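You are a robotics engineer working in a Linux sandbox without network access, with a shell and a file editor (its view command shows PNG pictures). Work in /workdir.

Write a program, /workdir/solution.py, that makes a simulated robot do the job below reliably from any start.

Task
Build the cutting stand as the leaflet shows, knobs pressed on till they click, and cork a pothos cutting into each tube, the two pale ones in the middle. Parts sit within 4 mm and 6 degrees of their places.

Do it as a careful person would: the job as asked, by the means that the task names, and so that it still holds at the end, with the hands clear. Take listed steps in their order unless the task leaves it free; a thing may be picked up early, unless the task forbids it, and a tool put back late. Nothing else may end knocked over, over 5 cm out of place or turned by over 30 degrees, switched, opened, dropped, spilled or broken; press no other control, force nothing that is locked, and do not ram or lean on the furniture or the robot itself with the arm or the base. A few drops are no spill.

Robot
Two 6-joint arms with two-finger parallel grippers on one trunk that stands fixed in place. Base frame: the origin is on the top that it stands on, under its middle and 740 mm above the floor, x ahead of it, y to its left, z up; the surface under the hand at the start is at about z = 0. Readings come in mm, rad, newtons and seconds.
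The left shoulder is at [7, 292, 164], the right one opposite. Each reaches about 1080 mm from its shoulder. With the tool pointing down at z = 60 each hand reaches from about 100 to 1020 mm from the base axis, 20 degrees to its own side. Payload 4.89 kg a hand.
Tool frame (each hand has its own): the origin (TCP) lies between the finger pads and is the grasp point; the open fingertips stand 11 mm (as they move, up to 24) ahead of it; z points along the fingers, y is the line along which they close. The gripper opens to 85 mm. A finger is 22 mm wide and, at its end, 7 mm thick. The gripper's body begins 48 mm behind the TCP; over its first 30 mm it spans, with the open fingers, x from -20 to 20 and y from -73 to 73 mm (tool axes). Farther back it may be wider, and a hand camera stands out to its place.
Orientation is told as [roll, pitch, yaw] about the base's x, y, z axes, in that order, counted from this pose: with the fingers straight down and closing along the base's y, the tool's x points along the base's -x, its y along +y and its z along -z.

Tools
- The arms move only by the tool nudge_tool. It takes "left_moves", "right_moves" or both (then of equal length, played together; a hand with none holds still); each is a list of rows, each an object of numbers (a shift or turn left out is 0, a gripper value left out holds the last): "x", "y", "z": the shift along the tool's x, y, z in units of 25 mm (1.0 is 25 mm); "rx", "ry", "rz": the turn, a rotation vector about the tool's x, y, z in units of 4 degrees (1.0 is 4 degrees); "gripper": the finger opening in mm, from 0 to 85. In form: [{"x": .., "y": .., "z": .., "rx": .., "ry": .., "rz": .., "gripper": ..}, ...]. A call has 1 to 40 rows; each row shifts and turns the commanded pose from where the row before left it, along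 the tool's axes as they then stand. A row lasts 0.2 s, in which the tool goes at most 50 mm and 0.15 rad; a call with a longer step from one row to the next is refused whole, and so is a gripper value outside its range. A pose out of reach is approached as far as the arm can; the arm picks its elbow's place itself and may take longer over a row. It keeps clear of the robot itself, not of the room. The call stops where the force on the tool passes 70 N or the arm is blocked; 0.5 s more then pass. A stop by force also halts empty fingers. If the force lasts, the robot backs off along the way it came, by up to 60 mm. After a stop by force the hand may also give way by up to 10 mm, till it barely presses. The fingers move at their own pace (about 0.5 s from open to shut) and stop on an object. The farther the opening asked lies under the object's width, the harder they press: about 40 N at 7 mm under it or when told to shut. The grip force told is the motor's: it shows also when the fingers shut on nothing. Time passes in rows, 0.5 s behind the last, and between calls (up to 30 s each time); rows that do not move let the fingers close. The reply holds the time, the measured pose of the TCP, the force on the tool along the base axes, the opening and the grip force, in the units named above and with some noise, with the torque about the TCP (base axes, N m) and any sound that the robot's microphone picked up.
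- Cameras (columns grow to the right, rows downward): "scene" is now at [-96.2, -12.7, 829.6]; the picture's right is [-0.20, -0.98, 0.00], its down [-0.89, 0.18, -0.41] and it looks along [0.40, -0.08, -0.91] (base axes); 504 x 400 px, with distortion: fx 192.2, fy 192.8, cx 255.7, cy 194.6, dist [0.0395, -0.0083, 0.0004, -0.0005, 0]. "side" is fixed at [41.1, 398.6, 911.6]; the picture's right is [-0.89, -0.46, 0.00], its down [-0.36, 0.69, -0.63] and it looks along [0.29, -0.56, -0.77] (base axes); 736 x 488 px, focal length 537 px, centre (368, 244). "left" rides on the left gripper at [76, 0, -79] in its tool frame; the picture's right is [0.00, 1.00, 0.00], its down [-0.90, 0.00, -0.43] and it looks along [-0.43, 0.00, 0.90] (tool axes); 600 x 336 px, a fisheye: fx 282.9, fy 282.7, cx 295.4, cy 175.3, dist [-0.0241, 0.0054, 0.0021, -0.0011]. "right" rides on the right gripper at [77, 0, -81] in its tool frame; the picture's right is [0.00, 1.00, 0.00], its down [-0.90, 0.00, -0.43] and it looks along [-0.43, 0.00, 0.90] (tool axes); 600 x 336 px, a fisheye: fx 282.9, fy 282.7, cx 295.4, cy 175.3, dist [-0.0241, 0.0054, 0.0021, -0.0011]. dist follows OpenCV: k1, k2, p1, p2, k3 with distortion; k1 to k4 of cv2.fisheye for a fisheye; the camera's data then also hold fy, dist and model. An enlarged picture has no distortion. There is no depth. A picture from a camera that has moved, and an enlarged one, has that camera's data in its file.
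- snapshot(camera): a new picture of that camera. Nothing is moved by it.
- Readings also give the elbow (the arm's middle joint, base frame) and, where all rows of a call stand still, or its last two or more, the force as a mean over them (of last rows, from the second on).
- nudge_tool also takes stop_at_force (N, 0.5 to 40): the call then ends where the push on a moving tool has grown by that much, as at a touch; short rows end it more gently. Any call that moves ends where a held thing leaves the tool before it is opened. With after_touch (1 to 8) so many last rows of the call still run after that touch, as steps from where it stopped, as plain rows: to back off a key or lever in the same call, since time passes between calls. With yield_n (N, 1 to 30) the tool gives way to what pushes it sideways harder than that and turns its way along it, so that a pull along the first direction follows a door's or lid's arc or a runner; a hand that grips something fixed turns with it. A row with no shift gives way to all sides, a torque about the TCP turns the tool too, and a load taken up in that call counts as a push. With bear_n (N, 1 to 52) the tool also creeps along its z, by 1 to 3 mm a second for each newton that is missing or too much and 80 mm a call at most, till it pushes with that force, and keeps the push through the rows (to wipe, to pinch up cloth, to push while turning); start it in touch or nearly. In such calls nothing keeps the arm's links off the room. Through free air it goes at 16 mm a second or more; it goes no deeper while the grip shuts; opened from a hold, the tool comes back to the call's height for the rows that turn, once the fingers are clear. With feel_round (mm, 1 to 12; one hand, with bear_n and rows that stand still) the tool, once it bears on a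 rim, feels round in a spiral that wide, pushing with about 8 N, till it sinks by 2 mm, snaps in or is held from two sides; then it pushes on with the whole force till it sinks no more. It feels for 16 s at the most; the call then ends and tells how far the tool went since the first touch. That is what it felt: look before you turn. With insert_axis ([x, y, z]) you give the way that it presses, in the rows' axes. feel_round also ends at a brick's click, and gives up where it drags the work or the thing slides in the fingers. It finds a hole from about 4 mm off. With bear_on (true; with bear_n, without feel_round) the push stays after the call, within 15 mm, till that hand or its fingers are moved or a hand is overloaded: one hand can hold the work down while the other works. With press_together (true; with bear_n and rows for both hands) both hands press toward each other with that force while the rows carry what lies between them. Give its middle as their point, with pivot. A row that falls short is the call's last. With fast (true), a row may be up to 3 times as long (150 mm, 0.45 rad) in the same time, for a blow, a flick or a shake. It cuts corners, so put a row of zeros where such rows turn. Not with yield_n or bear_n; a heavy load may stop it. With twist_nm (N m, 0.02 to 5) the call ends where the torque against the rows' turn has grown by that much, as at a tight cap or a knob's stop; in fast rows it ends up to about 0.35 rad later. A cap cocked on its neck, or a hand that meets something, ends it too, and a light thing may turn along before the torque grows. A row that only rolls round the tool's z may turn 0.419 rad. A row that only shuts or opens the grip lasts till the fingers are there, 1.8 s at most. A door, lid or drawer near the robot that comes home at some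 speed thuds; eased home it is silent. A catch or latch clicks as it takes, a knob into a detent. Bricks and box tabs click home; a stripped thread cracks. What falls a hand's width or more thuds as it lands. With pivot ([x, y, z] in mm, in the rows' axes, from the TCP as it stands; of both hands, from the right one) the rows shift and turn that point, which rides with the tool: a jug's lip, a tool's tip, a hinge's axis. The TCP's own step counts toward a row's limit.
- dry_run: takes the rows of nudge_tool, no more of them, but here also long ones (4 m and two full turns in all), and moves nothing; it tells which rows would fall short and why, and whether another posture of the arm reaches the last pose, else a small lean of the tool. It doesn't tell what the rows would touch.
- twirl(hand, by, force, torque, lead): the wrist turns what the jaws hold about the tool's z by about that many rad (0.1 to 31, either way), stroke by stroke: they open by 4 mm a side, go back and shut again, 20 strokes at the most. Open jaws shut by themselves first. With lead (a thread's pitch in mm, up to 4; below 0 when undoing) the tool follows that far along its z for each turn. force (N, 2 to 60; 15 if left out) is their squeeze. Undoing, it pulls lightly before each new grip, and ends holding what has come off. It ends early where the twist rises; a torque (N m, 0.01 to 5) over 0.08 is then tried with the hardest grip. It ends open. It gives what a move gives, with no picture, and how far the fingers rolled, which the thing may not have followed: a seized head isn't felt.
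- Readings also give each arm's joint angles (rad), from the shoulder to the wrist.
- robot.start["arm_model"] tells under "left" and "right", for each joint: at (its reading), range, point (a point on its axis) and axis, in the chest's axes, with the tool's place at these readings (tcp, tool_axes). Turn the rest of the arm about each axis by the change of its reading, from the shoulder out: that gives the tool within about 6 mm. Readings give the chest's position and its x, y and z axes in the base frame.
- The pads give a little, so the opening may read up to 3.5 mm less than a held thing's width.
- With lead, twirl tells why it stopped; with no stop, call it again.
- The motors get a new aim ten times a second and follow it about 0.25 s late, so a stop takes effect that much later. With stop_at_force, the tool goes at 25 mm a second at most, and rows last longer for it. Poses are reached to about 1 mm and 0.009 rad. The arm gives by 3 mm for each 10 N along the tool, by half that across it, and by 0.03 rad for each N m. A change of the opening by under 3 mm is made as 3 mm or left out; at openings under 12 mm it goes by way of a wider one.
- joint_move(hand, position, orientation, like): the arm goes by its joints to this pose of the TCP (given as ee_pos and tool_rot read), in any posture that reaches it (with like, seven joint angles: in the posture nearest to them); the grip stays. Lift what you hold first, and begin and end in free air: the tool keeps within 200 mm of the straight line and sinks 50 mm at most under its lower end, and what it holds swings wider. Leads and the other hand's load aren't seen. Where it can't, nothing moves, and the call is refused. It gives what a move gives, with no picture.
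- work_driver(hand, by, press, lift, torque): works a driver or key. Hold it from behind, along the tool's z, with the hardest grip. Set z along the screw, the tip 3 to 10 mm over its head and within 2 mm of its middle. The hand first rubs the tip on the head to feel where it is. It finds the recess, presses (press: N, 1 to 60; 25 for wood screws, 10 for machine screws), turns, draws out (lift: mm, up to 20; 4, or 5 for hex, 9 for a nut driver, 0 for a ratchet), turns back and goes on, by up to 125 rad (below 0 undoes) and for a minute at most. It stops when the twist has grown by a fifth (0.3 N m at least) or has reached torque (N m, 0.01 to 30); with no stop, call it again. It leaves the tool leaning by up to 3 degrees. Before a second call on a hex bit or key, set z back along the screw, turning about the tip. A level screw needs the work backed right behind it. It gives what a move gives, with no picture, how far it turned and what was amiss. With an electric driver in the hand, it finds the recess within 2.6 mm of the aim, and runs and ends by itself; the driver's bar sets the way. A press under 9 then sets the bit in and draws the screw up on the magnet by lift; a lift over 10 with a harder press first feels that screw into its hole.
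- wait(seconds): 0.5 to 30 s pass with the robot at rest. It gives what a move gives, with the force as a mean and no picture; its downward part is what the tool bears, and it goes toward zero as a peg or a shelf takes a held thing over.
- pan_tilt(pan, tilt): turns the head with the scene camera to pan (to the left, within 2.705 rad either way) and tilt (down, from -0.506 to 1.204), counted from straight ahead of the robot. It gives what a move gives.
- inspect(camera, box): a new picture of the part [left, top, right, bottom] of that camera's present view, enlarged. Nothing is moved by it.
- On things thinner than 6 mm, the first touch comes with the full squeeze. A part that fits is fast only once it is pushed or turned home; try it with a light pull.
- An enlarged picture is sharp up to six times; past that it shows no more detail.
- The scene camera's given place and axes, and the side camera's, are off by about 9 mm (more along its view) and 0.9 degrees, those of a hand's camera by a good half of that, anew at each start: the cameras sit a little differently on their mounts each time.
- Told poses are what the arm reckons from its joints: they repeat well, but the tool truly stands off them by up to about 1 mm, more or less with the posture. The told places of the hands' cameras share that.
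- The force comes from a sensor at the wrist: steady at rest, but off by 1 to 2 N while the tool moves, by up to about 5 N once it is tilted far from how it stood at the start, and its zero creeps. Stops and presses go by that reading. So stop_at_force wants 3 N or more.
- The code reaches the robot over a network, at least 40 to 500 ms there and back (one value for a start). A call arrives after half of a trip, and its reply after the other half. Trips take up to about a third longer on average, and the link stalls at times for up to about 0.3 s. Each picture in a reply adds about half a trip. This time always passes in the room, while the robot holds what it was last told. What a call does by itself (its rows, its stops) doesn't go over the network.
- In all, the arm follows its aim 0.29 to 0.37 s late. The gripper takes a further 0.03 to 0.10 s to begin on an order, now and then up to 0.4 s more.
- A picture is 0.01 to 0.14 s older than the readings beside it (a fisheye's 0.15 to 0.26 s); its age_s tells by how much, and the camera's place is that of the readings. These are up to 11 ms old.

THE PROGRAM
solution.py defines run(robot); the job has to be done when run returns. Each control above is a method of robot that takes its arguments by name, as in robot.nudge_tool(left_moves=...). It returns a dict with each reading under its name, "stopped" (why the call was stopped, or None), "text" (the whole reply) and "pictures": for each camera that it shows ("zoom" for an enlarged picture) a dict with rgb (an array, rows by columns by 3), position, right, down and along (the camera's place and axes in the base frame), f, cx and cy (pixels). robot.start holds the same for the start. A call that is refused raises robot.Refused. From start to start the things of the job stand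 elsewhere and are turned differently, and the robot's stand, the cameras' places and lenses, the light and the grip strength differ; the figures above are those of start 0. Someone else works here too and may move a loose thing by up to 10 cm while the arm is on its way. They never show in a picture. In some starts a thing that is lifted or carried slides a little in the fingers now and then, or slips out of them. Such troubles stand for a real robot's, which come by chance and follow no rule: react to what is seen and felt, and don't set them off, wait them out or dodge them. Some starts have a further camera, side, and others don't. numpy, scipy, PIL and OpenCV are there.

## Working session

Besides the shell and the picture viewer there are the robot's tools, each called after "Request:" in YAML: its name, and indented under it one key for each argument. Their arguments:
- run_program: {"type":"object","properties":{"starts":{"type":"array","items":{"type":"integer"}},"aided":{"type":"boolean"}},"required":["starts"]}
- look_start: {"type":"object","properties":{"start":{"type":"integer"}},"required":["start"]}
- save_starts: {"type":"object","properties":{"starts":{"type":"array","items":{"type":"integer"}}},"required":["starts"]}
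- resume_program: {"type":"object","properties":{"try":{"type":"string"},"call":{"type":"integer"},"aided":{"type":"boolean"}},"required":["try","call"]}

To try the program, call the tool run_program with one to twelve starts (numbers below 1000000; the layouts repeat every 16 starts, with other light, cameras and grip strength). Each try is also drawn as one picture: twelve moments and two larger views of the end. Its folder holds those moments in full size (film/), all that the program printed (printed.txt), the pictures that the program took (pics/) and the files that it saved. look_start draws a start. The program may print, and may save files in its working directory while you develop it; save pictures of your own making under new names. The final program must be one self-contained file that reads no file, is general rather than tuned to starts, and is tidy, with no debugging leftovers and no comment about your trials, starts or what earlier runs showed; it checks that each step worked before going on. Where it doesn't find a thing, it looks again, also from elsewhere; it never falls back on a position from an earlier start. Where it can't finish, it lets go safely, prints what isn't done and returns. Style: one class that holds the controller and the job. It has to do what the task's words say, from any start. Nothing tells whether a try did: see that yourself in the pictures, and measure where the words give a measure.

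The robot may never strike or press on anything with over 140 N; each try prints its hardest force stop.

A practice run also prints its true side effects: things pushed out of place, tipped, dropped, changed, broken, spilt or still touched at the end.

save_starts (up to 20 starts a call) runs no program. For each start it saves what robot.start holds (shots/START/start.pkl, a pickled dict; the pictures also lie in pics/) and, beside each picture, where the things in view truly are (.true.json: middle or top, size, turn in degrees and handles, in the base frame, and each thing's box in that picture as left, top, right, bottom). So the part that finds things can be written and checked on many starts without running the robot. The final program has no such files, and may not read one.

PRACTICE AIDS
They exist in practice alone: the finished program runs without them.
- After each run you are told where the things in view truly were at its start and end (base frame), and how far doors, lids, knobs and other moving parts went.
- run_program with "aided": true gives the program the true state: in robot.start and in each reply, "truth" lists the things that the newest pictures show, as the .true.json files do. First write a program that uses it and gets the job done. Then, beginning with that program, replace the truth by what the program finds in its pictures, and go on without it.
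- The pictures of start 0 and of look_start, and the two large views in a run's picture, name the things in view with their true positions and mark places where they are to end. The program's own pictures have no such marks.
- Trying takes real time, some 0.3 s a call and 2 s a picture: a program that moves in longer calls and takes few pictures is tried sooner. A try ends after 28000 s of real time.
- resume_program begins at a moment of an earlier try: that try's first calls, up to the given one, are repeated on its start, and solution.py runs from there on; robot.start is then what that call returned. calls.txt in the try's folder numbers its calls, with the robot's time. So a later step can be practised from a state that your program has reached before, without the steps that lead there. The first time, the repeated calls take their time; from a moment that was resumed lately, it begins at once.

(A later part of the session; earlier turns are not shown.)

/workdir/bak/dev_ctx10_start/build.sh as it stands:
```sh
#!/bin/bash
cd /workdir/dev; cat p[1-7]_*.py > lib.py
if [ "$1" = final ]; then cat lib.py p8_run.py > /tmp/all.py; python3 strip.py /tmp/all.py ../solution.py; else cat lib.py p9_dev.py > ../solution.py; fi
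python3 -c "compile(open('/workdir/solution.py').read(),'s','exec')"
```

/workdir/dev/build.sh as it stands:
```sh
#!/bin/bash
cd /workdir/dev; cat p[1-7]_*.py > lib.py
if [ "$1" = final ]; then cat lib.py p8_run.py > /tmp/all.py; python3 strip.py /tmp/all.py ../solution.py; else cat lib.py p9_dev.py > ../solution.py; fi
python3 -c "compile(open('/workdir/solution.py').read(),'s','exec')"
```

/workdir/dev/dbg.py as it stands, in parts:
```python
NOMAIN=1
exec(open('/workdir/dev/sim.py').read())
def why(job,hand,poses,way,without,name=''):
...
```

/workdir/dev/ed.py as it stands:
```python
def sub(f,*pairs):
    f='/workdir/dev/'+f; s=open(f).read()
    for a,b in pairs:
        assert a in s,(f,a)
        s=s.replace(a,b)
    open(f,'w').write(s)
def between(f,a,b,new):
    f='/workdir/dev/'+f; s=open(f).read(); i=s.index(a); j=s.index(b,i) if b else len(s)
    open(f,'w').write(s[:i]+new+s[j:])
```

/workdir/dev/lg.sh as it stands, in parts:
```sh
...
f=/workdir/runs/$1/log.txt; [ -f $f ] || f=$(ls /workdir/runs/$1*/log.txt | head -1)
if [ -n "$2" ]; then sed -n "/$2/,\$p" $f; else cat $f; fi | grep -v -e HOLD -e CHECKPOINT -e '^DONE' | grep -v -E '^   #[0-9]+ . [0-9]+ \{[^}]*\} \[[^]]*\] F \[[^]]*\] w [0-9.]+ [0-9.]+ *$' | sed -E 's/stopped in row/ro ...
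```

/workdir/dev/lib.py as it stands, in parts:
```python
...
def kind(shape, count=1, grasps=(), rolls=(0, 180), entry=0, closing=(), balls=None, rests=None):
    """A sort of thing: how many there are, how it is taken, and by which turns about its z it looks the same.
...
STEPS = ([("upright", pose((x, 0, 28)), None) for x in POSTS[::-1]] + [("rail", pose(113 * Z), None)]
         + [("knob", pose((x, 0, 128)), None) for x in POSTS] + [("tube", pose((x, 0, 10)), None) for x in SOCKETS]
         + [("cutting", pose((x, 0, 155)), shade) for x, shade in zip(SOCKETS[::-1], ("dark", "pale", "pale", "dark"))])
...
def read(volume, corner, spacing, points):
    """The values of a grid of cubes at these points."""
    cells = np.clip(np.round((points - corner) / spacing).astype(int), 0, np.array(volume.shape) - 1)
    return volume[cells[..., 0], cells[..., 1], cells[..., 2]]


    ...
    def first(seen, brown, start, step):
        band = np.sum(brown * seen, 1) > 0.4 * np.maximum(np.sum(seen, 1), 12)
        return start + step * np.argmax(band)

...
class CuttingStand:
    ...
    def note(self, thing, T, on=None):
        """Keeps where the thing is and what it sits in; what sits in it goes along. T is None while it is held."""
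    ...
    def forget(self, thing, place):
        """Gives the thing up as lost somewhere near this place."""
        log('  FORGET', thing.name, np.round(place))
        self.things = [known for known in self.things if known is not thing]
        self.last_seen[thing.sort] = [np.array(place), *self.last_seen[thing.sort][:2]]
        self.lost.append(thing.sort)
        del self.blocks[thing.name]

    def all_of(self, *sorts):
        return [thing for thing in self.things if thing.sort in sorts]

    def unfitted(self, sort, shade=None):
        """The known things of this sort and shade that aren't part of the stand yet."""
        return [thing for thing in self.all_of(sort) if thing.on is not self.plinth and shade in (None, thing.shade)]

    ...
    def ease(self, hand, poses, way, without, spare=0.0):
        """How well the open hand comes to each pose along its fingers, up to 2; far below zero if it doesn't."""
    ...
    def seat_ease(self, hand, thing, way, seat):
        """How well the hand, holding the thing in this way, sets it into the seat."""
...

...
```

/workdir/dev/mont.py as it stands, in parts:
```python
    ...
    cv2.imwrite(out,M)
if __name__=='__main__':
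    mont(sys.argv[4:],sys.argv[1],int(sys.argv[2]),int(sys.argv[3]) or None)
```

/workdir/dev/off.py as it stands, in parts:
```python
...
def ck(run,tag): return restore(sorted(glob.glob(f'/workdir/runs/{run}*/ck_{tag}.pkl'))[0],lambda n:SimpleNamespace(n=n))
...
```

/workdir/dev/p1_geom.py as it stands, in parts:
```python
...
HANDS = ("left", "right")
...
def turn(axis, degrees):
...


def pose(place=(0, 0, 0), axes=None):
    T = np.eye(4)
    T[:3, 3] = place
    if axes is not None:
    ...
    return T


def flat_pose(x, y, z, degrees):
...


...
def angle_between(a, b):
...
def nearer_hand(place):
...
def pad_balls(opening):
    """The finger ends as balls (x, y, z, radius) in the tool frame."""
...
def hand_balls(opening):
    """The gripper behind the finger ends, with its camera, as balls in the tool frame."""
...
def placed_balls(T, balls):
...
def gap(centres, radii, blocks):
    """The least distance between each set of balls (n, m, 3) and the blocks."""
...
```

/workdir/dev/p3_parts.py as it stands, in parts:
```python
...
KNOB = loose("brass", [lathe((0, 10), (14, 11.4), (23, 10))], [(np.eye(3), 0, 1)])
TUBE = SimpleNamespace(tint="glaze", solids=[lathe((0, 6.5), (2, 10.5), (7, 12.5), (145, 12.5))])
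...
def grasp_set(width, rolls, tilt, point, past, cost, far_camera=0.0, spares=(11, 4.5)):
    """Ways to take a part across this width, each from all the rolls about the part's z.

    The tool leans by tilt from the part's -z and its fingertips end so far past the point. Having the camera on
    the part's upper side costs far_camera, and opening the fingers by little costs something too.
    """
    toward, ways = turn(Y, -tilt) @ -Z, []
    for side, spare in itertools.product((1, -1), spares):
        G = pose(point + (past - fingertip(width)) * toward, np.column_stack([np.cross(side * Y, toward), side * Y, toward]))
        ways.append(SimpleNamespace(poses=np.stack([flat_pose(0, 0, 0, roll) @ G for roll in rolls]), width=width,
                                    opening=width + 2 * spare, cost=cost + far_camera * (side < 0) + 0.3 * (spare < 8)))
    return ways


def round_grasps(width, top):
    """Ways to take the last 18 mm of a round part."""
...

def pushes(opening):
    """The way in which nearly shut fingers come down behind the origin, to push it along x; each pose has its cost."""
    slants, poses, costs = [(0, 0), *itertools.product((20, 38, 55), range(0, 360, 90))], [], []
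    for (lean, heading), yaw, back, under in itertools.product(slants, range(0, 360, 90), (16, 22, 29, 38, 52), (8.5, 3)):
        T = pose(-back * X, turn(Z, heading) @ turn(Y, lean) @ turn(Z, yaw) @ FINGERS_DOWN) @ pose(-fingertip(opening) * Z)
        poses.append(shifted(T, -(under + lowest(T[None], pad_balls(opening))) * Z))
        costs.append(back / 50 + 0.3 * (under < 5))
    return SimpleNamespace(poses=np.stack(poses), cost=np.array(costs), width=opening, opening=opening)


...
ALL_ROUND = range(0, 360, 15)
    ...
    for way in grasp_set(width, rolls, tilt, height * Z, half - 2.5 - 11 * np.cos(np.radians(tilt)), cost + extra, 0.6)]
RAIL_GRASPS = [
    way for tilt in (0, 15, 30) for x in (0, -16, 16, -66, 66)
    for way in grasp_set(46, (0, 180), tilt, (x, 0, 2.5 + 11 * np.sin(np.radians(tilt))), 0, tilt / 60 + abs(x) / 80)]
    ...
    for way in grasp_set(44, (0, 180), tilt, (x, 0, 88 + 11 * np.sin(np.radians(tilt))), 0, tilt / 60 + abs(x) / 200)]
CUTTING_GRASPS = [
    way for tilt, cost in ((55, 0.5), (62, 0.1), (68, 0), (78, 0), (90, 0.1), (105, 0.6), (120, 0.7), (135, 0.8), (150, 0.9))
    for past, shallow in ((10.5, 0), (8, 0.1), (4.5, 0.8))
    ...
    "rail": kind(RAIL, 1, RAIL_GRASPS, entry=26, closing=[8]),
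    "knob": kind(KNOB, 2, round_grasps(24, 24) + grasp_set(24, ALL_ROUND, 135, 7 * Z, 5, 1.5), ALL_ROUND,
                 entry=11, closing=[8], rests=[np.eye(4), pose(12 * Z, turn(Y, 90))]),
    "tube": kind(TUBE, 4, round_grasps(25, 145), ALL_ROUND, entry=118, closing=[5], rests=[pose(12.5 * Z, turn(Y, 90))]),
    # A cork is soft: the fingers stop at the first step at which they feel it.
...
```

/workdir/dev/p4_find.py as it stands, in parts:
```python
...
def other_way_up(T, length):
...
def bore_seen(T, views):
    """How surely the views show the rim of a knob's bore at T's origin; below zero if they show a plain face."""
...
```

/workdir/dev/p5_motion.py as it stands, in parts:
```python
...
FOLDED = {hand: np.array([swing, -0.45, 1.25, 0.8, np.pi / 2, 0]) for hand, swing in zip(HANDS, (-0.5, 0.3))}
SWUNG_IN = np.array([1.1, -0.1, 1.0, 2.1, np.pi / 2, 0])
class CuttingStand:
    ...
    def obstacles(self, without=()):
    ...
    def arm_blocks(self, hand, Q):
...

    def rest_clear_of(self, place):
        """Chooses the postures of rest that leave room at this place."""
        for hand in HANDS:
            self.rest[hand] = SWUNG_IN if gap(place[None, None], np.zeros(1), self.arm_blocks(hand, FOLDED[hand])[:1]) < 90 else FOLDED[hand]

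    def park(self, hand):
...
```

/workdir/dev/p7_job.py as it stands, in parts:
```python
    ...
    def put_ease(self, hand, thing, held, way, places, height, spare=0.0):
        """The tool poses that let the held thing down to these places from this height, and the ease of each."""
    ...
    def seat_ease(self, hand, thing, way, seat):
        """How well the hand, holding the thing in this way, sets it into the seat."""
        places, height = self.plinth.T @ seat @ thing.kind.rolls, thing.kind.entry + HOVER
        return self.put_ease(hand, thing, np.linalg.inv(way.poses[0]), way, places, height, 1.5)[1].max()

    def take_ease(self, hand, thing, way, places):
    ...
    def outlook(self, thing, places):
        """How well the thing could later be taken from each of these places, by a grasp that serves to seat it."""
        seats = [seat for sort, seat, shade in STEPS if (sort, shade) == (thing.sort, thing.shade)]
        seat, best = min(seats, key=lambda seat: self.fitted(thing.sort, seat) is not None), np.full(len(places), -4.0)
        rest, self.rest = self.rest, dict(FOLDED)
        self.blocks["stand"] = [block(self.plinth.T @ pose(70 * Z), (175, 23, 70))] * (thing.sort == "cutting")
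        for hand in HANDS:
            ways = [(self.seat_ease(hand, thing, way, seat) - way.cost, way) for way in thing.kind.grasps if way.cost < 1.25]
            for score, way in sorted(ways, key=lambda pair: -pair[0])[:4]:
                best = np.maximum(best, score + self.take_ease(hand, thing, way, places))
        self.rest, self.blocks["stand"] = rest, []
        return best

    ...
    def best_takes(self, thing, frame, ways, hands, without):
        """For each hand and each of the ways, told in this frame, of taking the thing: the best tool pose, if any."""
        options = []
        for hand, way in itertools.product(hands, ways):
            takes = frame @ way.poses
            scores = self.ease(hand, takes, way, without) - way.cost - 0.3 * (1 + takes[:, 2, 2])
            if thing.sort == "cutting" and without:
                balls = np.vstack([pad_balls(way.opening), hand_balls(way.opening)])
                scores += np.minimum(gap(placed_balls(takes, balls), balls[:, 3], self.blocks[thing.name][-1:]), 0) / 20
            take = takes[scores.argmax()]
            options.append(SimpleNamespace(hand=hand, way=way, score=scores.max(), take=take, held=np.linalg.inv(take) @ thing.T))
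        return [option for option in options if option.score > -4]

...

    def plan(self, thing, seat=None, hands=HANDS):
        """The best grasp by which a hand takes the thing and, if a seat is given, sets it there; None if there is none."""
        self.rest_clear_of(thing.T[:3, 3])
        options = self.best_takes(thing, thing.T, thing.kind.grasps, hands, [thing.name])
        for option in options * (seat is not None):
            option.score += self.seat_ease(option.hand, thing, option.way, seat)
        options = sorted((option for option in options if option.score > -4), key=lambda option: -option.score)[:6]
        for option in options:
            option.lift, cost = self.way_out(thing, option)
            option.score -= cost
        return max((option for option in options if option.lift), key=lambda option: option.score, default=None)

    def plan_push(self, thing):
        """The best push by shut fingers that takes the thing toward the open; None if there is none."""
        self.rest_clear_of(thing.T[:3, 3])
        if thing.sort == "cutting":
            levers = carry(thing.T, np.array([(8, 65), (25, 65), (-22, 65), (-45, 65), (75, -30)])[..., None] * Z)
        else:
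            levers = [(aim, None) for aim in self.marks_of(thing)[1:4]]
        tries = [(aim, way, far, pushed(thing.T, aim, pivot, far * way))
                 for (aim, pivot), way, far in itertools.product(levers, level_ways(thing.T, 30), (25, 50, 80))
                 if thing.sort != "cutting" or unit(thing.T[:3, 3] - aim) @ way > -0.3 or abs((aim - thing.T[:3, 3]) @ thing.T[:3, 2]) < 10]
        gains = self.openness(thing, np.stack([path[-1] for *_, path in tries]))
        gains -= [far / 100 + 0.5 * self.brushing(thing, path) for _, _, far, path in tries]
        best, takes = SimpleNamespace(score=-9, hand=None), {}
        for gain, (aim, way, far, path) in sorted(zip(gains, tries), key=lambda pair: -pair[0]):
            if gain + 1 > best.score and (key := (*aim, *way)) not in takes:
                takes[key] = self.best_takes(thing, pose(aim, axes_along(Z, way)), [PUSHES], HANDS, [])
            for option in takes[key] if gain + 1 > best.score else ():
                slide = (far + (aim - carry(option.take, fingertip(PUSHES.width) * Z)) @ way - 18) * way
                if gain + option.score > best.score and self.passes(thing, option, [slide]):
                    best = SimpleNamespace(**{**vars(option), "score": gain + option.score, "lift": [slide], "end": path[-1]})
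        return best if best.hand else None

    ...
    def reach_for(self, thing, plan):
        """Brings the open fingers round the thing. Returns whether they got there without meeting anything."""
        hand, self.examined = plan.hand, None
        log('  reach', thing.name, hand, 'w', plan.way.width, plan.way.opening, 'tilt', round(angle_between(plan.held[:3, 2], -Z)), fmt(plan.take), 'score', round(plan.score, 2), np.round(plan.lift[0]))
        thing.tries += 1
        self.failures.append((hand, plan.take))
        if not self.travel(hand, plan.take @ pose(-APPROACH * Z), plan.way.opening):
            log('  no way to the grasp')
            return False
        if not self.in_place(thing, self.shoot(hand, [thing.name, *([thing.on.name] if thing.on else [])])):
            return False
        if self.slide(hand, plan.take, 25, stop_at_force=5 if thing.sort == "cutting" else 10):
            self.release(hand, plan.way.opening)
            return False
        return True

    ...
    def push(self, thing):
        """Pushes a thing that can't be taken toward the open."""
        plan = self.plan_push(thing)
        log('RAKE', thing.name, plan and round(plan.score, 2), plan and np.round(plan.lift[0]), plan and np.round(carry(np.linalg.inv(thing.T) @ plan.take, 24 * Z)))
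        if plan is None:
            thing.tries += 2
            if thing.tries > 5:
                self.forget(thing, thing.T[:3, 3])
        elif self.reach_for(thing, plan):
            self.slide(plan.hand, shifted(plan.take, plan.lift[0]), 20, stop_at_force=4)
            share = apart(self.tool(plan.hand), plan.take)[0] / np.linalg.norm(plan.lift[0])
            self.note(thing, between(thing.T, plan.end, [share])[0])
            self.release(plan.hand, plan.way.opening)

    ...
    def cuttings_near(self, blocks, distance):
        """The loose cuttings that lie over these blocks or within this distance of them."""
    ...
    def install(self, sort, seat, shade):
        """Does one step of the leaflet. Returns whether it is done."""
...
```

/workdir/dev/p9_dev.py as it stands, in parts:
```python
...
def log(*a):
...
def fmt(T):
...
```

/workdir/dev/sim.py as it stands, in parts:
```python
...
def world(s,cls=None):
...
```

```bash
cd /workdir; cat > /tmp/e.py <<'E'
exec(open('/workdir/dev/ed.py').read())
sub('p5_motion.py',
 ('''    def rest_clear_of(self, place):
        """Chooses the postures of rest that leave room at this place."""
        for hand in HANDS:
            self.rest[hand] = SWUNG_IN if gap(place[None, None], np.zeros(1), self.arm_blocks(hand, FOLDED[hand])[:1]) < 90 else FOLDED[hand]
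''','''    def rests_for(self, place):
        """The postures of rest that may leave room at this place, the likelier first."""
        hand = nearer_hand(place)
        away = gap(place[None, None], np.array([200]), self.arm_blocks(hand, FOLDED[hand])[:1])[0] + 200
        rests = [dict(FOLDED), {**FOLDED, hand: SWUNG_IN}]
        return rests[::-1] if away < 60 else rests[:1 + (away < 200)]
'''))
sub('p7_job.py',
 ('''    def plan(self, thing, seat=None, hands=HANDS):
        """The best grasp by which a hand takes the thing and, if a seat is given, sets it there; None if there is none."""
        self.rest_clear_of(thing.T[:3, 3])
        options''','''    def best_rest(self, thing, planner, enough):
        """The planner's best plan for the thing, with the other arm at rest in one posture or, if that isn't enough, another."""
        best = None
        for self.rest in self.rests_for(thing.T[:3, 3]):
            best = max(filter(None, (best, planner())), key=lambda plan: plan.score, default=None)
            if best and best.score > enough:
                break
        return best

    def plan(self, thing, seat=None, hands=HANDS):
        """The best grasp by which a hand takes the thing and, if a seat is given, sets it there; None if there is none."""
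        return self.best_rest(thing, lambda: self.best_grasp(thing, seat, hands), 0.5)

    def best_grasp(self, thing, seat, hands):
        options'''),
 ('''    def plan_push(self, thing):
        """The best push by shut fingers that takes the thing toward the open; None if there is none."""
        self.rest_clear_of(thing.T[:3, 3])
''','''    def best_push(self, thing):
        """The best push by shut fingers that takes the thing toward the open; None if there is none."""
'''),
 ("plan = self.plan_push(thing)","plan = self.best_rest(thing, lambda: self.best_push(thing), 0.5)"),
 ('''            options.append(SimpleNamespace(hand=hand, way=way, score=scores.max(), take=take, held=np.linalg.inv(take) @ thing.T))
''','''            options.append(SimpleNamespace(hand=hand, way=way, score=scores.max(), take=take, held=np.linalg.inv(take) @ thing.T,
                                           rest=dict(self.rest)))
'''),
 ("hand, self.examined = plan.hand, None","hand, self.rest, self.examined = plan.hand, plan.rest, None"),
 ("        self.rest_clear_of(thing.T[:3, 3])\n        if thing is self.examined:","        self.rest = plan.rest if plan else self.rests_for(thing.T[:3, 3])[0]\n        if thing is self.examined:"))
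E
python /tmp/e.py; dev/build.sh; grep -n rest_clear_of dev/*.py; cat > dev/dropmap.py <<'E'
# where a dropped thing can be recovered: python dev/dropmap.py LAYOUT SORT N
NOMAIN=1
exec(open('/workdir/dev/sim.py').read())
import copy
def staged(s,steps):
    job=world(s)
    parts=[b for thing in job.all_of("plinth","rail","upright","knob") for b in job.blocks[thing.name]]
    for c in job.cuttings_near(parts,5): job.forget(c,0*X)
    job.lost=[]
    for sort,seat,shade in STEPS[:steps]:
        t=job.unfitted(sort,shade)
        if t: job.note(t[0],job.plinth.T@seat,job.plinth)
    return job
if __name__=='__main__':
  sort,N=sys.argv[1],int(sys.argv[2])
  for s in map(int,sys.argv[3:]):
    LOG=open(f'/tmp/drop{s}.txt','w'); rng=np.random.default_rng(s); res=[]
    for k in range(N):
        step={'upright':0,'knob':3,'tube':5}[sort]+rng.integers(4 if sort=='tube' else 2); job=staged(s,step); t=job.unfitted(sort)[rng.integers(len(job.unfitted(sort)))]
        seat=job.plinth.T@STEPS[step][1]; home=t.T[:3,3].copy()
        while True:
            f=rng.choice([0,rng.uniform()]); p=(home*(1-f)+seat[:3,3]*f+rng.normal(0,35,3))*(1,1,0)
            T=flat_pose(*p,rng.uniform(0,360))@t.kind.rests[0 if rng.uniform()<0.7 else -1]
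            if gap(placed_balls(T[None],t.kind.balls),t.kind.balls[:,3],job.obstacles([t.name,'top','guard']))[0]>1: break
        job.note(t,T)
        for o in job.unfitted(sort):
            if o is not t: o.sort='x'
        t0=time.time(); log('CASE',k,fmt(T)); n0=LOG.tell()
        ok=job.install(*STEPS[step])
        L=open(f'/tmp/drop{s}.txt').read()[n0:]
        res.append(('ok' if ok else f'FAIL{k}'+str(np.round(p[:2]).astype(int).tolist())+('L' if abs(T[2,2])<0.5 else 'S'))+'r'*L.count('RAKE')*ok+'a'*(L.count('ASIDE')-L.count('RAKE'))*ok)
    print(s,sort,' '.join(res),flush=True)
E
cat > /tmp/a.py <<'E'
exec(open('/workdir/dev/off.py').read())
job=ck('042_start39','s3')
k=[t for t in job.things if t.name=='knob 10'][0]
for xy in ((251.6,264.2),(261.5,282.8)):
  job.note(k,pose((*xy,0)))
  for p in (job.plan(k),job.plan(k,STEPS[4][1]),job.best_rest(k,lambda:job.best_push(k),0.5)): print(xy,p and (p.hand,round(p.score,2),fmt(p.take),p.lift,p.rest['left'][0]))
E
python /tmp/a.py; time timeout 500 python dev/dropmap.py knob 12 7
```

```text
(251.6, 264.2) ('right', np.float64(1.42), '(246.6 264.2 32.6|z 0.34 0.00 -0.94|yaw 180.0)', [array([ 0.,  0., 60.])], np.float64(1.1))
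(251.6, 264.2) ('right', np.float64(3.42), '(246.6 264.2 32.6|z 0.34 0.00 -0.94|yaw 180.0)', [array([ 0.,  0., 60.])], np.float64(1.1))
(251.6, 264.2) ('right', np.float64(1.38), '(249.4 227.9 30.0|z 0.53 0.31 -0.79|yaw -150.0)', [array([-45.49999994,  78.80831164,   0.        ])], np.float64(1.1))
(261.5, 282.8) None
(261.5, 282.8) None
(261.5, 282.8) ('right', np.float64(-2.48), '(246.7 244.8 26.7|z 0.62 -0.00 -0.79|yaw 90.0)', [array([7.06959490e-11, 4.49999999e+01, 0.00000000e+00])], np.float64(1.1))
7 knob ok ok ok ok ok oka ok ok ok oka ok ok
real	0m34.633s
user	0m34.600s
sys	0m0.182s
```

```bash
cd /workdir; (timeout 570 python dev/dropmap.py knob 16 0 1 2 3 4 5 6 7 > /tmp/d1.txt 2>&1 &) ; timeout 570 python dev/dropmap.py knob 16 8 9 10 11 12 13 14 15 > /tmp/d2.txt 2>&1; sleep 3; cat /tmp/d1.txt /tmp/d2.txt | sed 's/ ok / /g; s/ ok / /g; s/ ok / /g; s/ ok / /g'
```

```text
0 knob okrrrr oka okr okr ok
1 knob okra oka ok
2 knob ok
3 knob okr FAIL2[193, 110]L FAIL5[290, -58]L FAIL8[137, 356]S oka okr ok
8 knob FAIL1[315, -23]L FAIL9[385, 124]S oka
9 knob oka FAIL8[86, -107]L okr FAIL13[161, -75]L ok
10 knob oka okr oka oka ok
11 knob oka oka
12 knob oka oka ok
13 knob FAIL10[322, 167]L okr ok
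```

```bash
cd /workdir; pkill -f dropmap; show(){ sed -n "/^CASE $2 /,/^CASE $(($2+1)) /p" /tmp/drop$1.txt | grep -v -E "HOLD|in place" | sed -E 's/\|yaw [-0-9.]+//; s/ +/ /g' | cut -c1-130 | head -${3:-7}; echo; }; show 3 2; show 3 5; show 3 8 4; show 8 1; show 8 9; show 9 8; show 9 13; show 13 10; tail -3 /tmp/drop4.txt; tail -3 /tmp/drop14.txt
```

```text
CASE 2 (193.2 110.4 12.0|z 1.00 0.01 0.00)
ASIDE knob 11 1.0
 reach knob 11 left w 24 46 tilt 90 (212.2 110.6 26.5|z -0.00 0.00 -1.00) score 1.0 [ 0. 0. 60.]
 set down knob 11 (210.0 40.0 12.0|z 1.00 0.00 0.00)
ASIDE knob 11 1.0
 reach knob 11 left w 24 46 tilt 90 (229.0 40.0 26.5|z 0.00 0.00 -1.00) score 1.0 [ 0. 0. 60.]
 set down knob 11 (210.0 10.0 12.0|z 1.00 0.00 0.00)

CASE 5 (290.1 -58.4 12.0|z -0.41 -0.91 0.00)
ASIDE knob 10 0.69
 reach knob 10 right w 24 46 tilt 75 (280.6 -79.5 27.5|z 0.11 0.24 -0.97) score 0.69 [ 0. 0. 60.]
 set down knob 10 (240.0 -50.0 12.0|z -0.00 -1.00 0.00)
ASIDE knob 10 1.09
 reach knob 10 left w 24 46 tilt 75 (240.0 -73.1 27.5|z 0.00 0.26 -0.97) score 1.09 [ 0. 0. 60.]
 set down knob 10 (240.0 -50.0 12.0|z -0.00 -1.00 0.00)

CASE 8 (137.3 356.4 0.0|z 0.00 0.00 1.00)
ASIDE knob 10 None
RAKE knob 10 None None None
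ASIDE knob 10 None

CASE 1 (314.8 -22.8 12.0|z 0.35 0.94 0.00)
ASIDE knob 10 None
RAKE knob 10 -2.47 [ 6. -35. 0.] [ 0. 18. 40.]
 reach knob 10 left w 3 3 tilt 108 (297.0 19.0 30.5|z 0.61 0.10 -0.79) score -2.47 [ 6. -35. 0.]
ASIDE knob 10 None
RAKE knob 10 -2.72 [ 6. -35. 0.] [ 0. 18. 40.]
 reach knob 10 right w 3 3 tilt 108 (301.2 -5.7 30.5|z 0.61 0.10 -0.79) score -2.72 [ 6. -35. 0.]

CASE 9 (385.5 123.9 0.0|z 0.00 0.00 1.00)
ASIDE knob 11 None
RAKE knob 11 -2.92 [29. 0. 0.] [-26. -7. 11.]
 reach knob 11 right w 3 3 tilt 38 (344.3 120.7 30.0|z 0.62 -0.00 -0.79) score -2.92 [29. 0. 0.]
ASIDE knob 11 None
RAKE knob 11 -1.96 [-31. 18. 0.] [31. -7. 10.]
 reach knob 11 left w 3 3 tilt 20 (447.1 108.4 32.9|z -0.30 0.17 -0.94) score -1.96 [-31. 18. 0.]

CASE 8 (85.9 -106.9 12.0|z 0.70 0.71 0.00)
ASIDE knob 10 0.29
 reach knob 10 right w 24 46 tilt 90 (99.3 -93.4 26.5|z -0.00 0.00 -1.00) score 0.29 [ 0. 0. 60.]
 set down knob 10 (180.0 -20.0 12.0|z 0.71 0.71 0.00)
ASIDE knob 10 1.09
 reach knob 10 left w 24 46 tilt 75 (196.4 -3.6 27.5|z -0.18 -0.18 -0.97) score 1.09 [ 0. 0. 60.]
 set down knob 10 (180.0 -20.0 12.0|z 0.71 0.71 0.00)

CASE 13 (161.5 -75.2 12.0|z 1.00 -0.04 0.00)
ASIDE knob 10 1.0
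 reach knob 10 left w 24 46 tilt 90 (180.5 -75.9 26.5|z 0.00 -0.00 -1.00) score 1.0 [ 0. 0. 60.]
 set down knob 10 (180.0 -50.0 12.0|z 1.00 0.00 0.00)
ASIDE knob 10 1.0
 reach knob 10 left w 24 46 tilt 90 (199.0 -50.0 26.5|z 0.00 0.00 -1.00) score 1.0 [ 0. 0. 60.]
 set down knob 10 (180.0 -50.0 12.0|z 1.00 0.00 0.00)

CASE 10 (321.5 166.8 12.0|z 0.42 0.91 0.00)
ASIDE knob 11 None
RAKE knob 11 -2.3 [36. 3. 0.] [-0. 21. -7.]
 reach knob 11 right w 3 3 tilt 108 (284.5 168.2 31.0|z 0.61 0.06 -0.79) score -2.3 [36. 3. 0.]
ASIDE knob 11 None
RAKE knob 11 -3.08 [29. 21. 0.] [ -0. 11. -17.]
 reach knob 11 right w 3 3 tilt 122 (317.2 149.1 31.0|z 0.50 0.36 -0.79) score -3.08 [29. 21. 0.]

  HOLD knob 11 7 [0.2588, 0.0, 0.9659, -18.3526, -0.0, -1.0, -0.0, 0.0, 0.9659, 0.0, -0.2588, 20.9225]
  FORGET cutting 13 [0. 0. 0.]
CASE 14 (178.3 203.3 0.0|z 0.00 0.00 1.00|yaw -75.8)
ASIDE knob 11 None
RAKE knob 11 None None None
ASIDE knob 11 None
```

```bash
cd /workdir; cat > /tmp/e.py <<'E'
exec(open('/workdir/dev/ed.py').read())
sub('p3_parts.py',
 ('''def pushes(opening):''','''def end_grasps(length):
    """Ways to take a short round part by its two ends."""
    ways = grasp_set(length, [0], 0, 0 * Z, 7, 1.3)
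    for way in ways:
        way.poses = np.stack([pose(length / 2 * Z, turn(Z, roll) @ turn(X, 90)) @ way.poses[0] for roll in ALL_ROUND])
    return ways


def pushes(opening):'''),
 ('''    "knob": kind(KNOB, 2, round_grasps(24, 24) + grasp_set(24, ALL_ROUND, 135, 7 * Z, 5, 1.5), ALL_ROUND,
                 entry=11, closing=[8], rests=[np.eye(4), pose(12 * Z, turn(Y, 90))]),
''','''    "knob": kind(KNOB, 2, KNOB_GRASPS, ALL_ROUND, entry=11, closing=[8], rests=[np.eye(4), pose(12 * Z, turn(Y, 90))]),
'''),
 ('''CUTTING_GRASPS = [
''','''KNOB_GRASPS = round_grasps(24, 24) + end_grasps(23) + [
    way for tilt, height, past, cost in ((60, 16, 5, 1.1), (45, 16, 3.5, 1.2), (135, 7, 3.5, 1.5))
    for way in grasp_set(24, ALL_ROUND, tilt, height * Z, past, cost)]
CUTTING_GRASPS = [
'''))
E
python /tmp/e.py; dev/build.sh; python - <<'E'
import re
s=open('/workdir/dev/dropmap.py').read()
s=s.replace("        t0=time.time();","        if os.environ.get('ONLY') and str(k) not in os.environ['ONLY'].split(','): continue\n        t0=time.time();")
open('/workdir/dev/dropmap.py','w').write(s)
E
grep -n "^KNOB =" -A3 dev/p3_parts.py; (ONLY=2,5 timeout 300 python dev/dropmap.py knob 16 3; ONLY=8,13 timeout 300 python dev/dropmap.py knob 16 9) & (ONLY=1,9 timeout 300 python dev/dropmap.py knob 16 8;  ONLY=10 timeout 300 python dev/dropmap.py knob 16 13); wait;  show(){ sed -n "/^CASE $2 /,/^CASE $(($2+1)) /p" /tmp/drop$1.txt | grep -v -E "HOLD|in place" | sed -E 's/\|yaw [-0-9.]+//; s/ +/ /g' | cut -c1-130 | head -${3:-7}; echo; }; show 3 2 9; show 8 1
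```

```text
67:KNOB = loose("brass", [lathe((0, 10), (14, 11.4), (23, 10))], [(np.eye(3), 0, 1)])
68-TUBE = SimpleNamespace(tint="glaze", solids=[lathe((0, 6.5), (2, 10.5), (7, 12.5), (145, 12.5))])
69-SQUARE_END = SimpleNamespace(solids=[lathe((0, 12.5), (145, 12.5))])
70-# A cutting's origin is the underside of its cork's head; z runs to the leaves.
8 knob FAIL1[315, -23]L FAIL9[385, 124]S
13 knob FAIL10[322, 167]L
3 knob FAIL2[193, 110]L ok
9 knob ok FAIL13[161, -75]L
CASE 2 (193.2 110.4 12.0|z 1.00 0.01 0.00)
ASIDE knob 11 1.0
 reach knob 11 left w 24 46 tilt 90 (212.2 110.6 26.5|z -0.00 0.00 -1.00) score 1.0 [ 0. 0. 60.]
 set down knob 11 (210.0 40.0 12.0|z 1.00 0.00 0.00)
ASIDE knob 11 1.0
 reach knob 11 left w 24 46 tilt 90 (229.0 40.0 26.5|z 0.00 0.00 -1.00) score 1.0 [ 0. 0. 60.]
 set down knob 11 (210.0 10.0 12.0|z 1.00 0.00 0.00)
ASIDE knob 11 1.0
 reach knob 11 left w 24 46 tilt 90 (229.0 10.0 26.5|z 0.00 0.00 -1.00) score 1.0 [ 0. 0. 60.]

CASE 1 (314.8 -22.8 12.0|z 0.35 0.94 0.00)
ASIDE knob 10 None
RAKE knob 10 -2.47 [ 6. -35. 0.] [ 0. 18. 40.]
 reach knob 10 left w 3 3 tilt 108 (297.0 19.0 30.5|z 0.61 0.10 -0.79) score -2.47 [ 6. -35. 0.]
ASIDE knob 10 None
RAKE knob 10 -2.72 [ 6. -35. 0.] [ 0. 18. 40.]
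 reach knob 10 right w 3 3 tilt 108 (301.2 -5.7 30.5|z 0.61 0.10 -0.79) score -2.72 [ 6. -35. 0.]
```

```bash
cd /workdir; grep -n "def fit_knob" -A32 dev/p4_find.py; cat > /tmp/a.py <<'E'
__name__='x'
exec(open('/workdir/dev/dropmap.py').read())
LOG=sys.stdout
job=staged(3,4); k=job.unfitted('knob')[0]; job.note(k,flat_pose(210,40,0,0)@k.kind.rests[1]); print(fmt(job.plinth.T))
for st in (3,4):
 for h in HANDS:
  print(st,h,[(round(angle_between(w.poses[0][:3,2],-Z)),round(float(job.ease(h,k.T@w.poses,w,[k.name]).max()),1),round(float(job.seat_ease(h,k,w,STEPS[st][1])),1)) for w in k.kind.grasps[8::2] if w.opening>40])
job=staged(8,3); k=job.unfitted('knob')[0]; job.note(k,flat_pose(314.8,-22.8,0,70)@k.kind.rests[1]); print(fmt(job.plinth.T))
for w in k.kind.grasps[24:28]:
    takes=k.T@w.poses; pads=np.vstack([pad_balls(w.opening),pad_balls(w.width)]); body=hand_balls(w.opening)
    for T in takes:
        if T[2,2]<-0.8: print(w.opening,np.round(T[:3,2],1),min((round(gap(placed_balls(T[None],b),b[:,3],bl)[0]),n) for b in (pads,body) for n,bl in job.blocks.items() if n!=k.name),end='; ')
    print()
E
python /tmp/a.py
```

```text
116:def fit_knob(T, views):
117-    """As fit_part, for a knob in any attitude."""
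118-    attitudes = [np.eye(3)] + [turn(Z, yaw) @ turn(Y, 90) for yaw in range(0, 180, 30)]
119-    fits = [fit_part(KNOB, pose(middle_of(KNOB, T), axes) @ pose(-11.5 * Z), views) for axes in attitudes]
120-    log('    knob', [round(s, 2) for _, s in fits])
121-    T, share = max(fits, key=lambda found: found[1] + 0.06 * found[0][2, 2])
122-    return max((T, other_way_up(T, 23)), key=lambda T: bore_seen(T, views)), share
123-
124-
125-def roundness(T, view):
126-    """How much better the tube's rounded bottom than a square end fits the view at T's origin."""
127-    light = cv2.GaussianBlur(np.log(view.rgb.mean(2) + 10), (0, 0), 0.8)
128-    shifts, strengths = np.array(list(itertools.product(np.arange(-3, 3.1, 0.5), [0], np.arange(-7, 7.1, 0.5)))), []
129-    T = pose(T[:3, 3], axes_along(T[:3, 2], np.cross(T[:3, 2], view.told[:3, 2])))
130-    for shape in (TUBE, SQUARE_END):
131-        points, normals = outline(shape, T, view, 1.5)
132-        end = (points - T[:3, 3]) @ T[:3, 2] < 12
133-        uv, normals = project(view, points[end] + (shifts @ T[:3, :3].T)[:, None])[0], normals[end]
134-        step = np.abs(sample(light, uv + 1.5 * normals) - sample(light, uv - 1.5 * normals))
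135-        strengths.append(np.minimum(step / 0.06, 1).mean(1).max() if end.any() else 0)
136-    log('    roundness', np.round(strengths, 2))
137-    return strengths[0] - strengths[1]
138-
139-
140-def fit_tube(T, views):
141-    """The pose that lays a tube on the views, and how well they agree with it, from 0 to 1."""
142-    heights = np.arange(-60, 206)
143-    window = np.r_[np.full(10, -1.5), np.full(10, 2), np.ones(126), np.full(10, 2), np.full(10, -1.5)] / 166
144-    for reach in (12, 7, 4):
145-        T, _ = fit(None, T, views, rod_freedom(T), [reach] * 2, tube_marks, 0.3)
146-        ridges = [glass_ridge(T, view, heights, 1) for view in views]
147-        along = sum(np.maximum(ridge.max(1), 0) * seen for ridge, _, _, seen in ridges) / (sum(seen for *_, seen in ridges) + 0.7)
148-        score = np.correlate(along, window)
  FORGET cutting 15 [0. 0. 0.]
(351.2 20.1 0.0|z 0.00 0.00 1.00|yaw 100.5)
3 left [(40, -9.0, -9.0), (40, -9.0, -9.0), (60, -9.0, -9.0), (60, -9.0, -9.0), (75, -9.0, -9.0), (75, -9.0, -9.0), (90, 2.0, -9.0), (90, -9.0, -9.0), (90, 2.0, -9.0), (90, 2.0, -9.0), (60, -9.0, -9.0), (60, -9.0, -9.0), (45, -9.0, -9.0), (45, -9.0, -9.0), (135, -9.0, -9.0), (135, -9.0, -9.0)]
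3 right [(40, -9.0, -9.0), (40, -9.0, -9.0), (60, -9.0, -9.0), (60, -9.0, -9.0), (75, -9.0, -9.0), (75, -9.0, -9.0), (90, 2.0, -9.0), (90, -9.0, -9.0), (90, 2.0, -9.0), (90, 2.0, -9.0), (60, -9.0, -9.0), (60, -9.0, -9.0), (45, -9.0, -9.0), (45, -9.0, -9.0), (135, -9.0, -9.0), (135, -9.0, -9.0)]
4 left [(40, -9.0, 2.0), (40, -9.0, 2.0), (60, -9.0, 2.0), (60, -9.0, 2.0), (75, -9.0, 1.5), (75, -9.0, 1.5), (90, 2.0, -9.0), (90, -9.0, -9.0), (90, 2.0, -9.0), (90, 2.0, -9.0), (60, -9.0, 1.7), (60, -9.0, 1.7), (45, -9.0, 2.0), (45, -9.0, 2.0), (135, -9.0, -9.0), (135, -9.0, -9.0)]
4 right [(40, -9.0, 2.0), (40, -9.0, 2.0), (60, -9.0, 1.9), (60, -9.0, 1.9), (75, -9.0, 1.5), (75, -9.0, 1.5), (90, 2.0, -9.0), (90, -9.0, -9.0), (90, 2.0, -9.0), (90, 2.0, -9.0), (60, -9.0, 1.5), (60, -9.0, 1.5), (45, -9.0, 2.0), (45, -9.0, 2.0), (135, -9.0, -9.0), (135, -9.0, -9.0)]
  FORGET cutting 12 [0. 0. 0.]
  FORGET cutting 13 [0. 0. 0.]
  FORGET cutting 14 [0. 0. 0.]
  FORGET cutting 15 [0. 0. 0.]
(378.4 -82.5 0.0|z 0.00 0.00 1.00|yaw 90.3)
45 [ 0.5 -0.2 -0.9] (-6, 'plinth 2'); 45 [ 0.2 -0.1 -1. ] (-6, 'plinth 2'); 45 [ 0. -0. -1.] (-26, 'rail 7'); 45 [-0.2  0.1 -1. ] (-27, 'rail 7'); 45 [-0.5  0.2 -0.9] (-41, 'rail 7'); 
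32.0 [ 0.5 -0.2 -0.9] (-5, 'plinth 2'); 32.0 [ 0.2 -0.1 -1. ] (-4, 'plinth 2'); 32.0 [ 0. -0. -1.] (-26, 'rail 7'); 32.0 [-0.2  0.1 -1. ] (-27, 'rail 7'); 32.0 [-0.5  0.2 -0.9] (-41, 'rail 7'); 
45 [ 0.5 -0.2 -0.9] (-6, 'plinth 2'); 45 [ 0.2 -0.1 -1. ] (-7, 'rail 7'); 45 [ 0. -0. -1.] (-23, 'rail 7'); 45 [-0.2  0.1 -1. ] (-27, 'rail 7'); 45 [-0.5  0.2 -0.9] (-41, 'rail 7'); 
32.0 [ 0.5 -0.2 -0.9] (-5, 'plinth 2'); 32.0 [ 0.2 -0.1 -1. ] (-7, 'rail 7'); 32.0 [ 0. -0. -1.] (-23, 'rail 7'); 32.0 [-0.2  0.1 -1. ] (-27, 'rail 7'); 32.0 [-0.5  0.2 -0.9] (-41, 'rail 7'); 
```

```bash
cd /workdir; cat > /tmp/e.py <<'E'
exec(open('/workdir/dev/ed.py').read())
sub('p7_job.py',
 ('''            for score, way in sorted(ways, key=lambda pair: -pair[0])[:4]:
''','''            for score, way in sorted(ways, key=lambda pair: -pair[0])[:None if thing.sort == "knob" else 4]:
'''))
sub('p4_find.py',
 ('''    return max((T, other_way_up(T, 23)), key=lambda T: bore_seen(T, views)), share
''','''    return max((T, other_way_up(T, 23)), key=lambda T: bore_seen(T, views)), share
'''))
E
python /tmp/e.py; dev/build.sh; grep -n "def other_way_up" -A5 dev/p*.py;  grep -n "def fit_part" -A16 dev/p*.py; (ONLY=2,5 timeout 300 python dev/dropmap.py knob 16 3; ONLY=8,13 timeout 300 python dev/dropmap.py knob 16 9;  timeout 400 python dev/dropmap.py tube 10 7 12) & (timeout 560 python dev/dropmap.py upright 10 0 3 7 10 12); wait
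```

```text
dev/p4_find.py:99:def other_way_up(T, length):
dev/p4_find.py-100-    return T @ pose(length * Z, turn(X, 180))
dev/p4_find.py-101-
dev/p4_find.py-102-
dev/p4_find.py-103-def bore_seen(T, views):
dev/p4_find.py-104-    """How surely the views show the rim of a knob's bore at T's origin; below zero if they show a plain face."""
dev/p4_find.py:58:def fit_part(shape, T, views, reaches=(8, 4, 2)):
dev/p4_find.py-59-    """As fit, for a thing that stands on the top; a loose part that doesn't fit so may rest on something else."""
dev/p4_find.py-60-    T, share = fit(shape, T, views, ON_TOP, reaches, firmness=1.5)
dev/p4_find.py-61-    if 0.1 < share < 0.75 and any(shape is part for part in (UPRIGHT, RAIL, KNOB)):
dev/p4_find.py-62-        raised, better = fit(shape, T, views, FREE[:, :3] if shape is KNOB else FREE, (14, 10, 6, 4, 2.5), firmness=0.5)
dev/p4_find.py-63-        if better > share + 0.15 and carry(raised, np.vstack(shape.solids))[:, 2].min() > -3:
dev/p4_find.py-64-            return raised, better
dev/p4_find.py-65-    return T, share
dev/p4_find.py-66-
dev/p4_find.py-67-
dev/p4_find.py-68-def locate(shape, views, count=1, heights=(0,), **search):
dev/p4_find.py-69-    """The best fitting poses of the shape, as (share of its edges that agree, pose), best first."""
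dev/p4_find.py-70-    found = [T for z in heights for score, T in matches(shape, views, height=z, count=count + 3, **search) if score > 0.12]
dev/p4_find.py-71-    return distinct(shape, [fit_part(shape, T, views, (14, 8, 4, 2.5))[::-1] for T in found])
dev/p4_find.py-72-
dev/p4_find.py-73-
dev/p4_find.py-74-def distinct(shape, found):
3 knob oka ok
0 upright ok ok ok ok oka ok ok ok oka ok
9 knob ok oka
3 upright okraa ok okr ok ok ok okr ok ok ok
7 upright okraa okrrra okrrrra okrrrrrrraa okrrrrrrrrrraa okrrrrrrrraa okrrrrrrr okrrrra okrra okrrra
7 tube FAIL0[381, 163]L FAIL1[398, 165]L FAIL2[512, 292]L okr FAIL4[541, 279]L oka FAIL6[413, 118]L FAIL7[264, 175]L okr ok
10 upright ok FAIL1[477, -96]L ok ok FAIL4[449, 39]L okr FAIL6[437, -41]L ok oka okr
12 tube ok okr ok ok okrr ok FAIL6[351, 156]L ok FAIL8[277, -80]L ok
12 upright oka oka okrrra okrrraa okrrra okrrrraaaaaaa okrrrr okrrrr okrrrr okrrrr
```

```bash
cd /workdir; for r in runs/03[1-47-9]_* runs/04*; do a=$(grep -E "SLIP|FORGET|not brought" $r/log.txt | grep -B1 -A1 -E "SLIP|not brought.*left the" | grep -E "SLIP|FORGET" | awk '{printf "%s:%s ", substr($1,1,1), $2}'); [ -n "$a" ] && echo "$(basename $r) $a"; done; show(){ sed -n "/^CASE $2 /,/^CASE $(($2+1)) /p" /tmp/drop$1.txt | grep -v -E "HOLD|in place" | sed -E 's/\|yaw [-0-9.]+//; s/ +/ /g' | cut -c1-130 | head -${3:-7}; echo; }; show 12 3 14; show 10 1 8; show 10 4 8; show 10 6 8
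```

```text
034_start20 F:knob S:upright F:knob S:knob F:knob 
037_start18 S:tube 
037_start25 F:upright S:rail S:knob F:cutting 
037_start46 S:tube S:cutting F:cutting 
038_start23 S:cutting S:upright S:knob F:knob 
040_start32 F:rail 
040_start33 F:cutting 
040_start36 F:knob S:rail F:knob 
041_start26 F:upright S:upright 
042_start39 F:knob F:knob 
CASE 3 (417.9 31.8 9.0|z 0.37 0.93 0.00)
ASIDE upright 8 0.71
 reach upright 8 right w 36 45.0 tilt 72 (444.8 98.7 28.0|z -0.12 -0.29 -0.95) score 0.71 [ 0. 0. 60.]
 set down upright 8 (480.0 100.0 9.0|z -0.00 -1.00 0.00)
 reach upright 8 left w 36 58 tilt 60 (480.0 23.0 28.1|z 0.00 0.50 -0.87) score 3.69 [ 0. 0. 60.]
CASE 4 (492.5 67.1 9.0|z -0.42 -0.91 0.00)

CASE 1 (477.2 -96.2 9.0|z 0.16 -0.99 0.00)
ASIDE upright 9 None
RAKE upright 9 -1.91 [21. 55. 0.] [ -0. -20. 114.]
 reach upright 9 left w 3 3 tilt 108 (462.1 -206.4 28.3|z 0.58 -0.22 -0.79) score -1.91 [21. 55. 0.]
ASIDE upright 9 None
RAKE upright 9 -2.88 [21. 55. 0.] [ -6. -32. 71.]
 reach upright 9 right w 3 3 tilt 108 (452.2 -143.2 34.3|z 0.58 -0.22 -0.79) score -2.88 [21. 55. 0.]
ASIDE upright 9 None

CASE 4 (449.4 39.4 9.0|z -0.25 -0.97 0.00)
ASIDE upright 8 None
RAKE upright 8 -2.14 [-15. -57. 0.] [ -6. -6. -26.]
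 reach upright 8 left w 3 3 tilt 128 (453.8 80.1 34.3|z -0.16 -0.60 -0.79) score -2.14 [-15. -57. 0.]
ASIDE upright 8 None
RAKE upright 8 -2.34 [-15. -57. 0.] [ -6. -6. -26.]
 reach upright 8 right w 3 3 tilt 128 (447.5 55.9 34.3|z -0.16 -0.60 -0.79) score -2.34 [-15. -57. 0.]
ASIDE upright 8 None

CASE 6 (436.9 -41.4 18.0|z -0.05 1.00 0.00)
ASIDE upright 8 None
RAKE upright 8 -2.09 [-27. -53. 0.] [-26. -2. 93.]
 reach upright 8 right w 3 3 tilt 58 (464.6 65.7 34.8|z -0.28 -0.55 -0.79) score -2.09 [-27. -53. 0.]
ASIDE upright 8 None
RAKE upright 8 -3.95 [-3. 59. 0.] [ -3. -10. -26.]
 reach upright 8 left w 3 3 tilt 128 (430.8 -103.9 27.2|z -0.03 0.61 -0.79) score -3.95 [-3. 59. 0.]
ASIDE upright 8 None
```

```bash
cd /workdir; cat > /tmp/e.py <<'E'
exec(open('/workdir/dev/ed.py').read())
sub('p3_parts.py',
 ('''opening=width + 2 * spare, cost=cost + far_camera * (side < 0) + 0.3 * (spare < 8)))
    return ways
''','''opening=width + 2 * spare, cost=cost + far_camera * (side < 0) + 0.3 * (spare < 8), seats=True))
    return ways


def for_moving(ways):
    """The same ways, marked as serving only to lay the part elsewhere."""
    return [SimpleNamespace(**{**vars(way), "seats": False}) for way in ways]
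'''),
 ('''for roll in ALL_ROUND])
    return ways
''','''for roll in ALL_ROUND])
    return for_moving(ways)
'''),
 ('''RAIL_GRASPS = [
''','''UPRIGHT_GRASPS += for_moving([
    way for tilt in (70, 90, 110) for width, rolls, height, half in (
        (36, (0, 180), 14, 9), (18, (90, 270), 14, 14), (25.6, (0, 180), -11, 9), (10, ALL_ROUND, 100, 9))
    for way in grasp_set(width, rolls, tilt, height * Z, half - 2.5 - 11 * abs(np.cos(np.radians(tilt))), 0.8 + 0.3 * (half < 10))])
TUBE_GRASPS = round_grasps(25, 145) + for_moving([
    way for tilt, past in ((65, 5), (90, 9), (115, 5)) for height in (16, 55, 95)
    for way in grasp_set(25, ALL_ROUND, tilt, height * Z, past, 1.3)])
RAIL_GRASPS = [
'''),
 ('kind(TUBE, 4, round_grasps(25, 145),','kind(TUBE, 4, TUBE_GRASPS,'))
sub('p7_job.py',
 ('''        return self.put_ease(hand, thing, np.linalg.inv(way.poses[0]), way, places, height, 1.5)[1].max()
''','''        return self.put_ease(hand, thing, np.linalg.inv(way.poses[0]), way, places, height, 1.5)[1].max() if way.seats else -9
'''),
 ('''[:None if thing.sort == "knob" else 4]''','''[:None if thing.sort in ("knob", "tube") else 4]'''),
 ("for way in thing.kind.grasps if way.cost < 1.25]","for way in thing.kind.grasps if way.seats and way.cost < 1.25]"))
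E
python /tmp/e.py; dev/build.sh; (timeout 560 python dev/dropmap.py tube 10 7 12 1 ) & (timeout 560 python dev/dropmap.py upright 10 10 7 12); wait
```

```text
10 upright ok oka ok ok okra oka FAIL6[437, -41]L ok oka oka
7 tube oka FAIL1[398, 165]L oka oka oka oka FAIL6[413, 118]L oka oka ok
7 upright oka ok ok oka oka oka ok oka ok oka
12 tube ok oka ok ok oka ok oka ok FAIL8[277, -80]L ok
1 tube ok ok oka ok oka oka ok oka oka FAIL9[420, 170]L
12 upright okr okr okrr okrr okrr okaaaaaaa ok ok ok ok
```

```bash
cd /workdir; show(){ sed -n "/^CASE $2 /,/^CASE $(($2+1)) /p" /tmp/drop$1.txt | grep -v -E "HOLD|in place" | sed -E 's/\|yaw [-0-9.]+//; s/ +/ /g' | cut -c1-130 | head -${3:-7}; echo; }; ONLY=0,5 python dev/dropmap.py upright 10 12; show 12 0 8; show 12 5 24; show 10 6 5; show 1 9 5
```

```text
12 upright ok okaaaaaaa
CASE 0 (471.9 -104.5 9.0|z 0.12 0.99 0.00)
 reach upright 9 right w 36 58 tilt 60 (481.3 -28.0 28.1|z -0.06 -0.50 -0.87) score 3.58 [ 0. 0. 60.]
CASE 5 (492.6 -131.9 18.0|z 0.22 -0.98 0.00)
ASIDE cutting 14 None
SHOVE 16 2.52 [-56. 32. 0.]
ASIDE cutting 15 1.97
 reach cutting 15 right w 27 49 tilt 68 (347.6 -396.4 86.0|z -0.31 0.34 -0.89) score 1.97 [ 0. 0. 60.]
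 set down cutting 15 (360.0 -470.0 17.0|z 0.99 0.00 0.12)

CASE 5 (492.6 -131.9 18.0|z 0.22 -0.98 0.00)
ASIDE cutting 14 None
SHOVE 16 2.52 [-56. 32. 0.]
ASIDE cutting 15 1.97
 reach cutting 15 right w 27 49 tilt 68 (347.6 -396.4 86.0|z -0.31 0.34 -0.89) score 1.97 [ 0. 0. 60.]
 set down cutting 15 (360.0 -470.0 17.0|z 0.99 0.00 0.12)
ASIDE cutting 14 None
SHOVE 16 3.19 [-56. 32. 0.]
ASIDE cutting 12 1.82
 reach cutting 12 left w 27 49 tilt 90 (421.8 -242.5 69.8|z 0.09 -0.69 -0.72) score 1.82 [ 0. 0. 60.]
 set down cutting 12 (480.0 40.0 17.0|z 0.00 0.99 0.12)
ASIDE cutting 14 None
SHOVE 16 3.24 [-56. 32. 0.]
 reach holder 0 left w 44 66 tilt 0 (353.5 -321.3 110.1|z 0.00 0.00 -1.00) score 3.24 [-56. 32. 0.]
ASIDE cutting 14 1.85
 reach cutting 14 right w 27 49 tilt 78 (541.2 -321.6 28.4|z -0.00 -0.06 -1.00) score 1.85 [ 0. 0. 60.]
 set down cutting 14 (600.0 -410.0 17.0|z -0.70 0.70 0.12)
ASIDE upright 9 1.2
 reach upright 9 right w 18 40 tilt 72 (505.1 -187.5 33.3|z -0.07 0.30 -0.95) score 1.2 [ 0. 0. 60.]
 set down upright 9 (120.0 -80.0 18.0|z 1.00 -0.00 0.00)
 reach upright 9 left w 18 40 tilt 50 (184.7 -80.0 33.2|z -0.64 -0.00 -0.77) score 3.29 [ 0. 0. 60.]

CASE 6 (436.9 -41.4 18.0|z -0.05 1.00 0.00)
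ASIDE upright 8 None
RAKE upright 8 -2.09 [-27. -53. 0.] [-26. -2. 93.]
 reach upright 8 right w 3 3 tilt 58 (464.6 65.7 34.8|z -0.28 -0.55 -0.79) score -2.09 [-27. -53. 0.]
ASIDE upright 8 None

CASE 9 (419.7 170.3 12.5|z 0.11 -0.99 0.00)
ASIDE tube 6 None
RAKE tube 6 -2.73 [-23. -54. 0.] [ 4. 30. 52.]
 reach tube 6 left w 3 3 tilt 80 (463.1 119.2 31.4|z -0.31 0.14 -0.94) score -2.73 [-23. -54. 0.]
ASIDE tube 6 None
```

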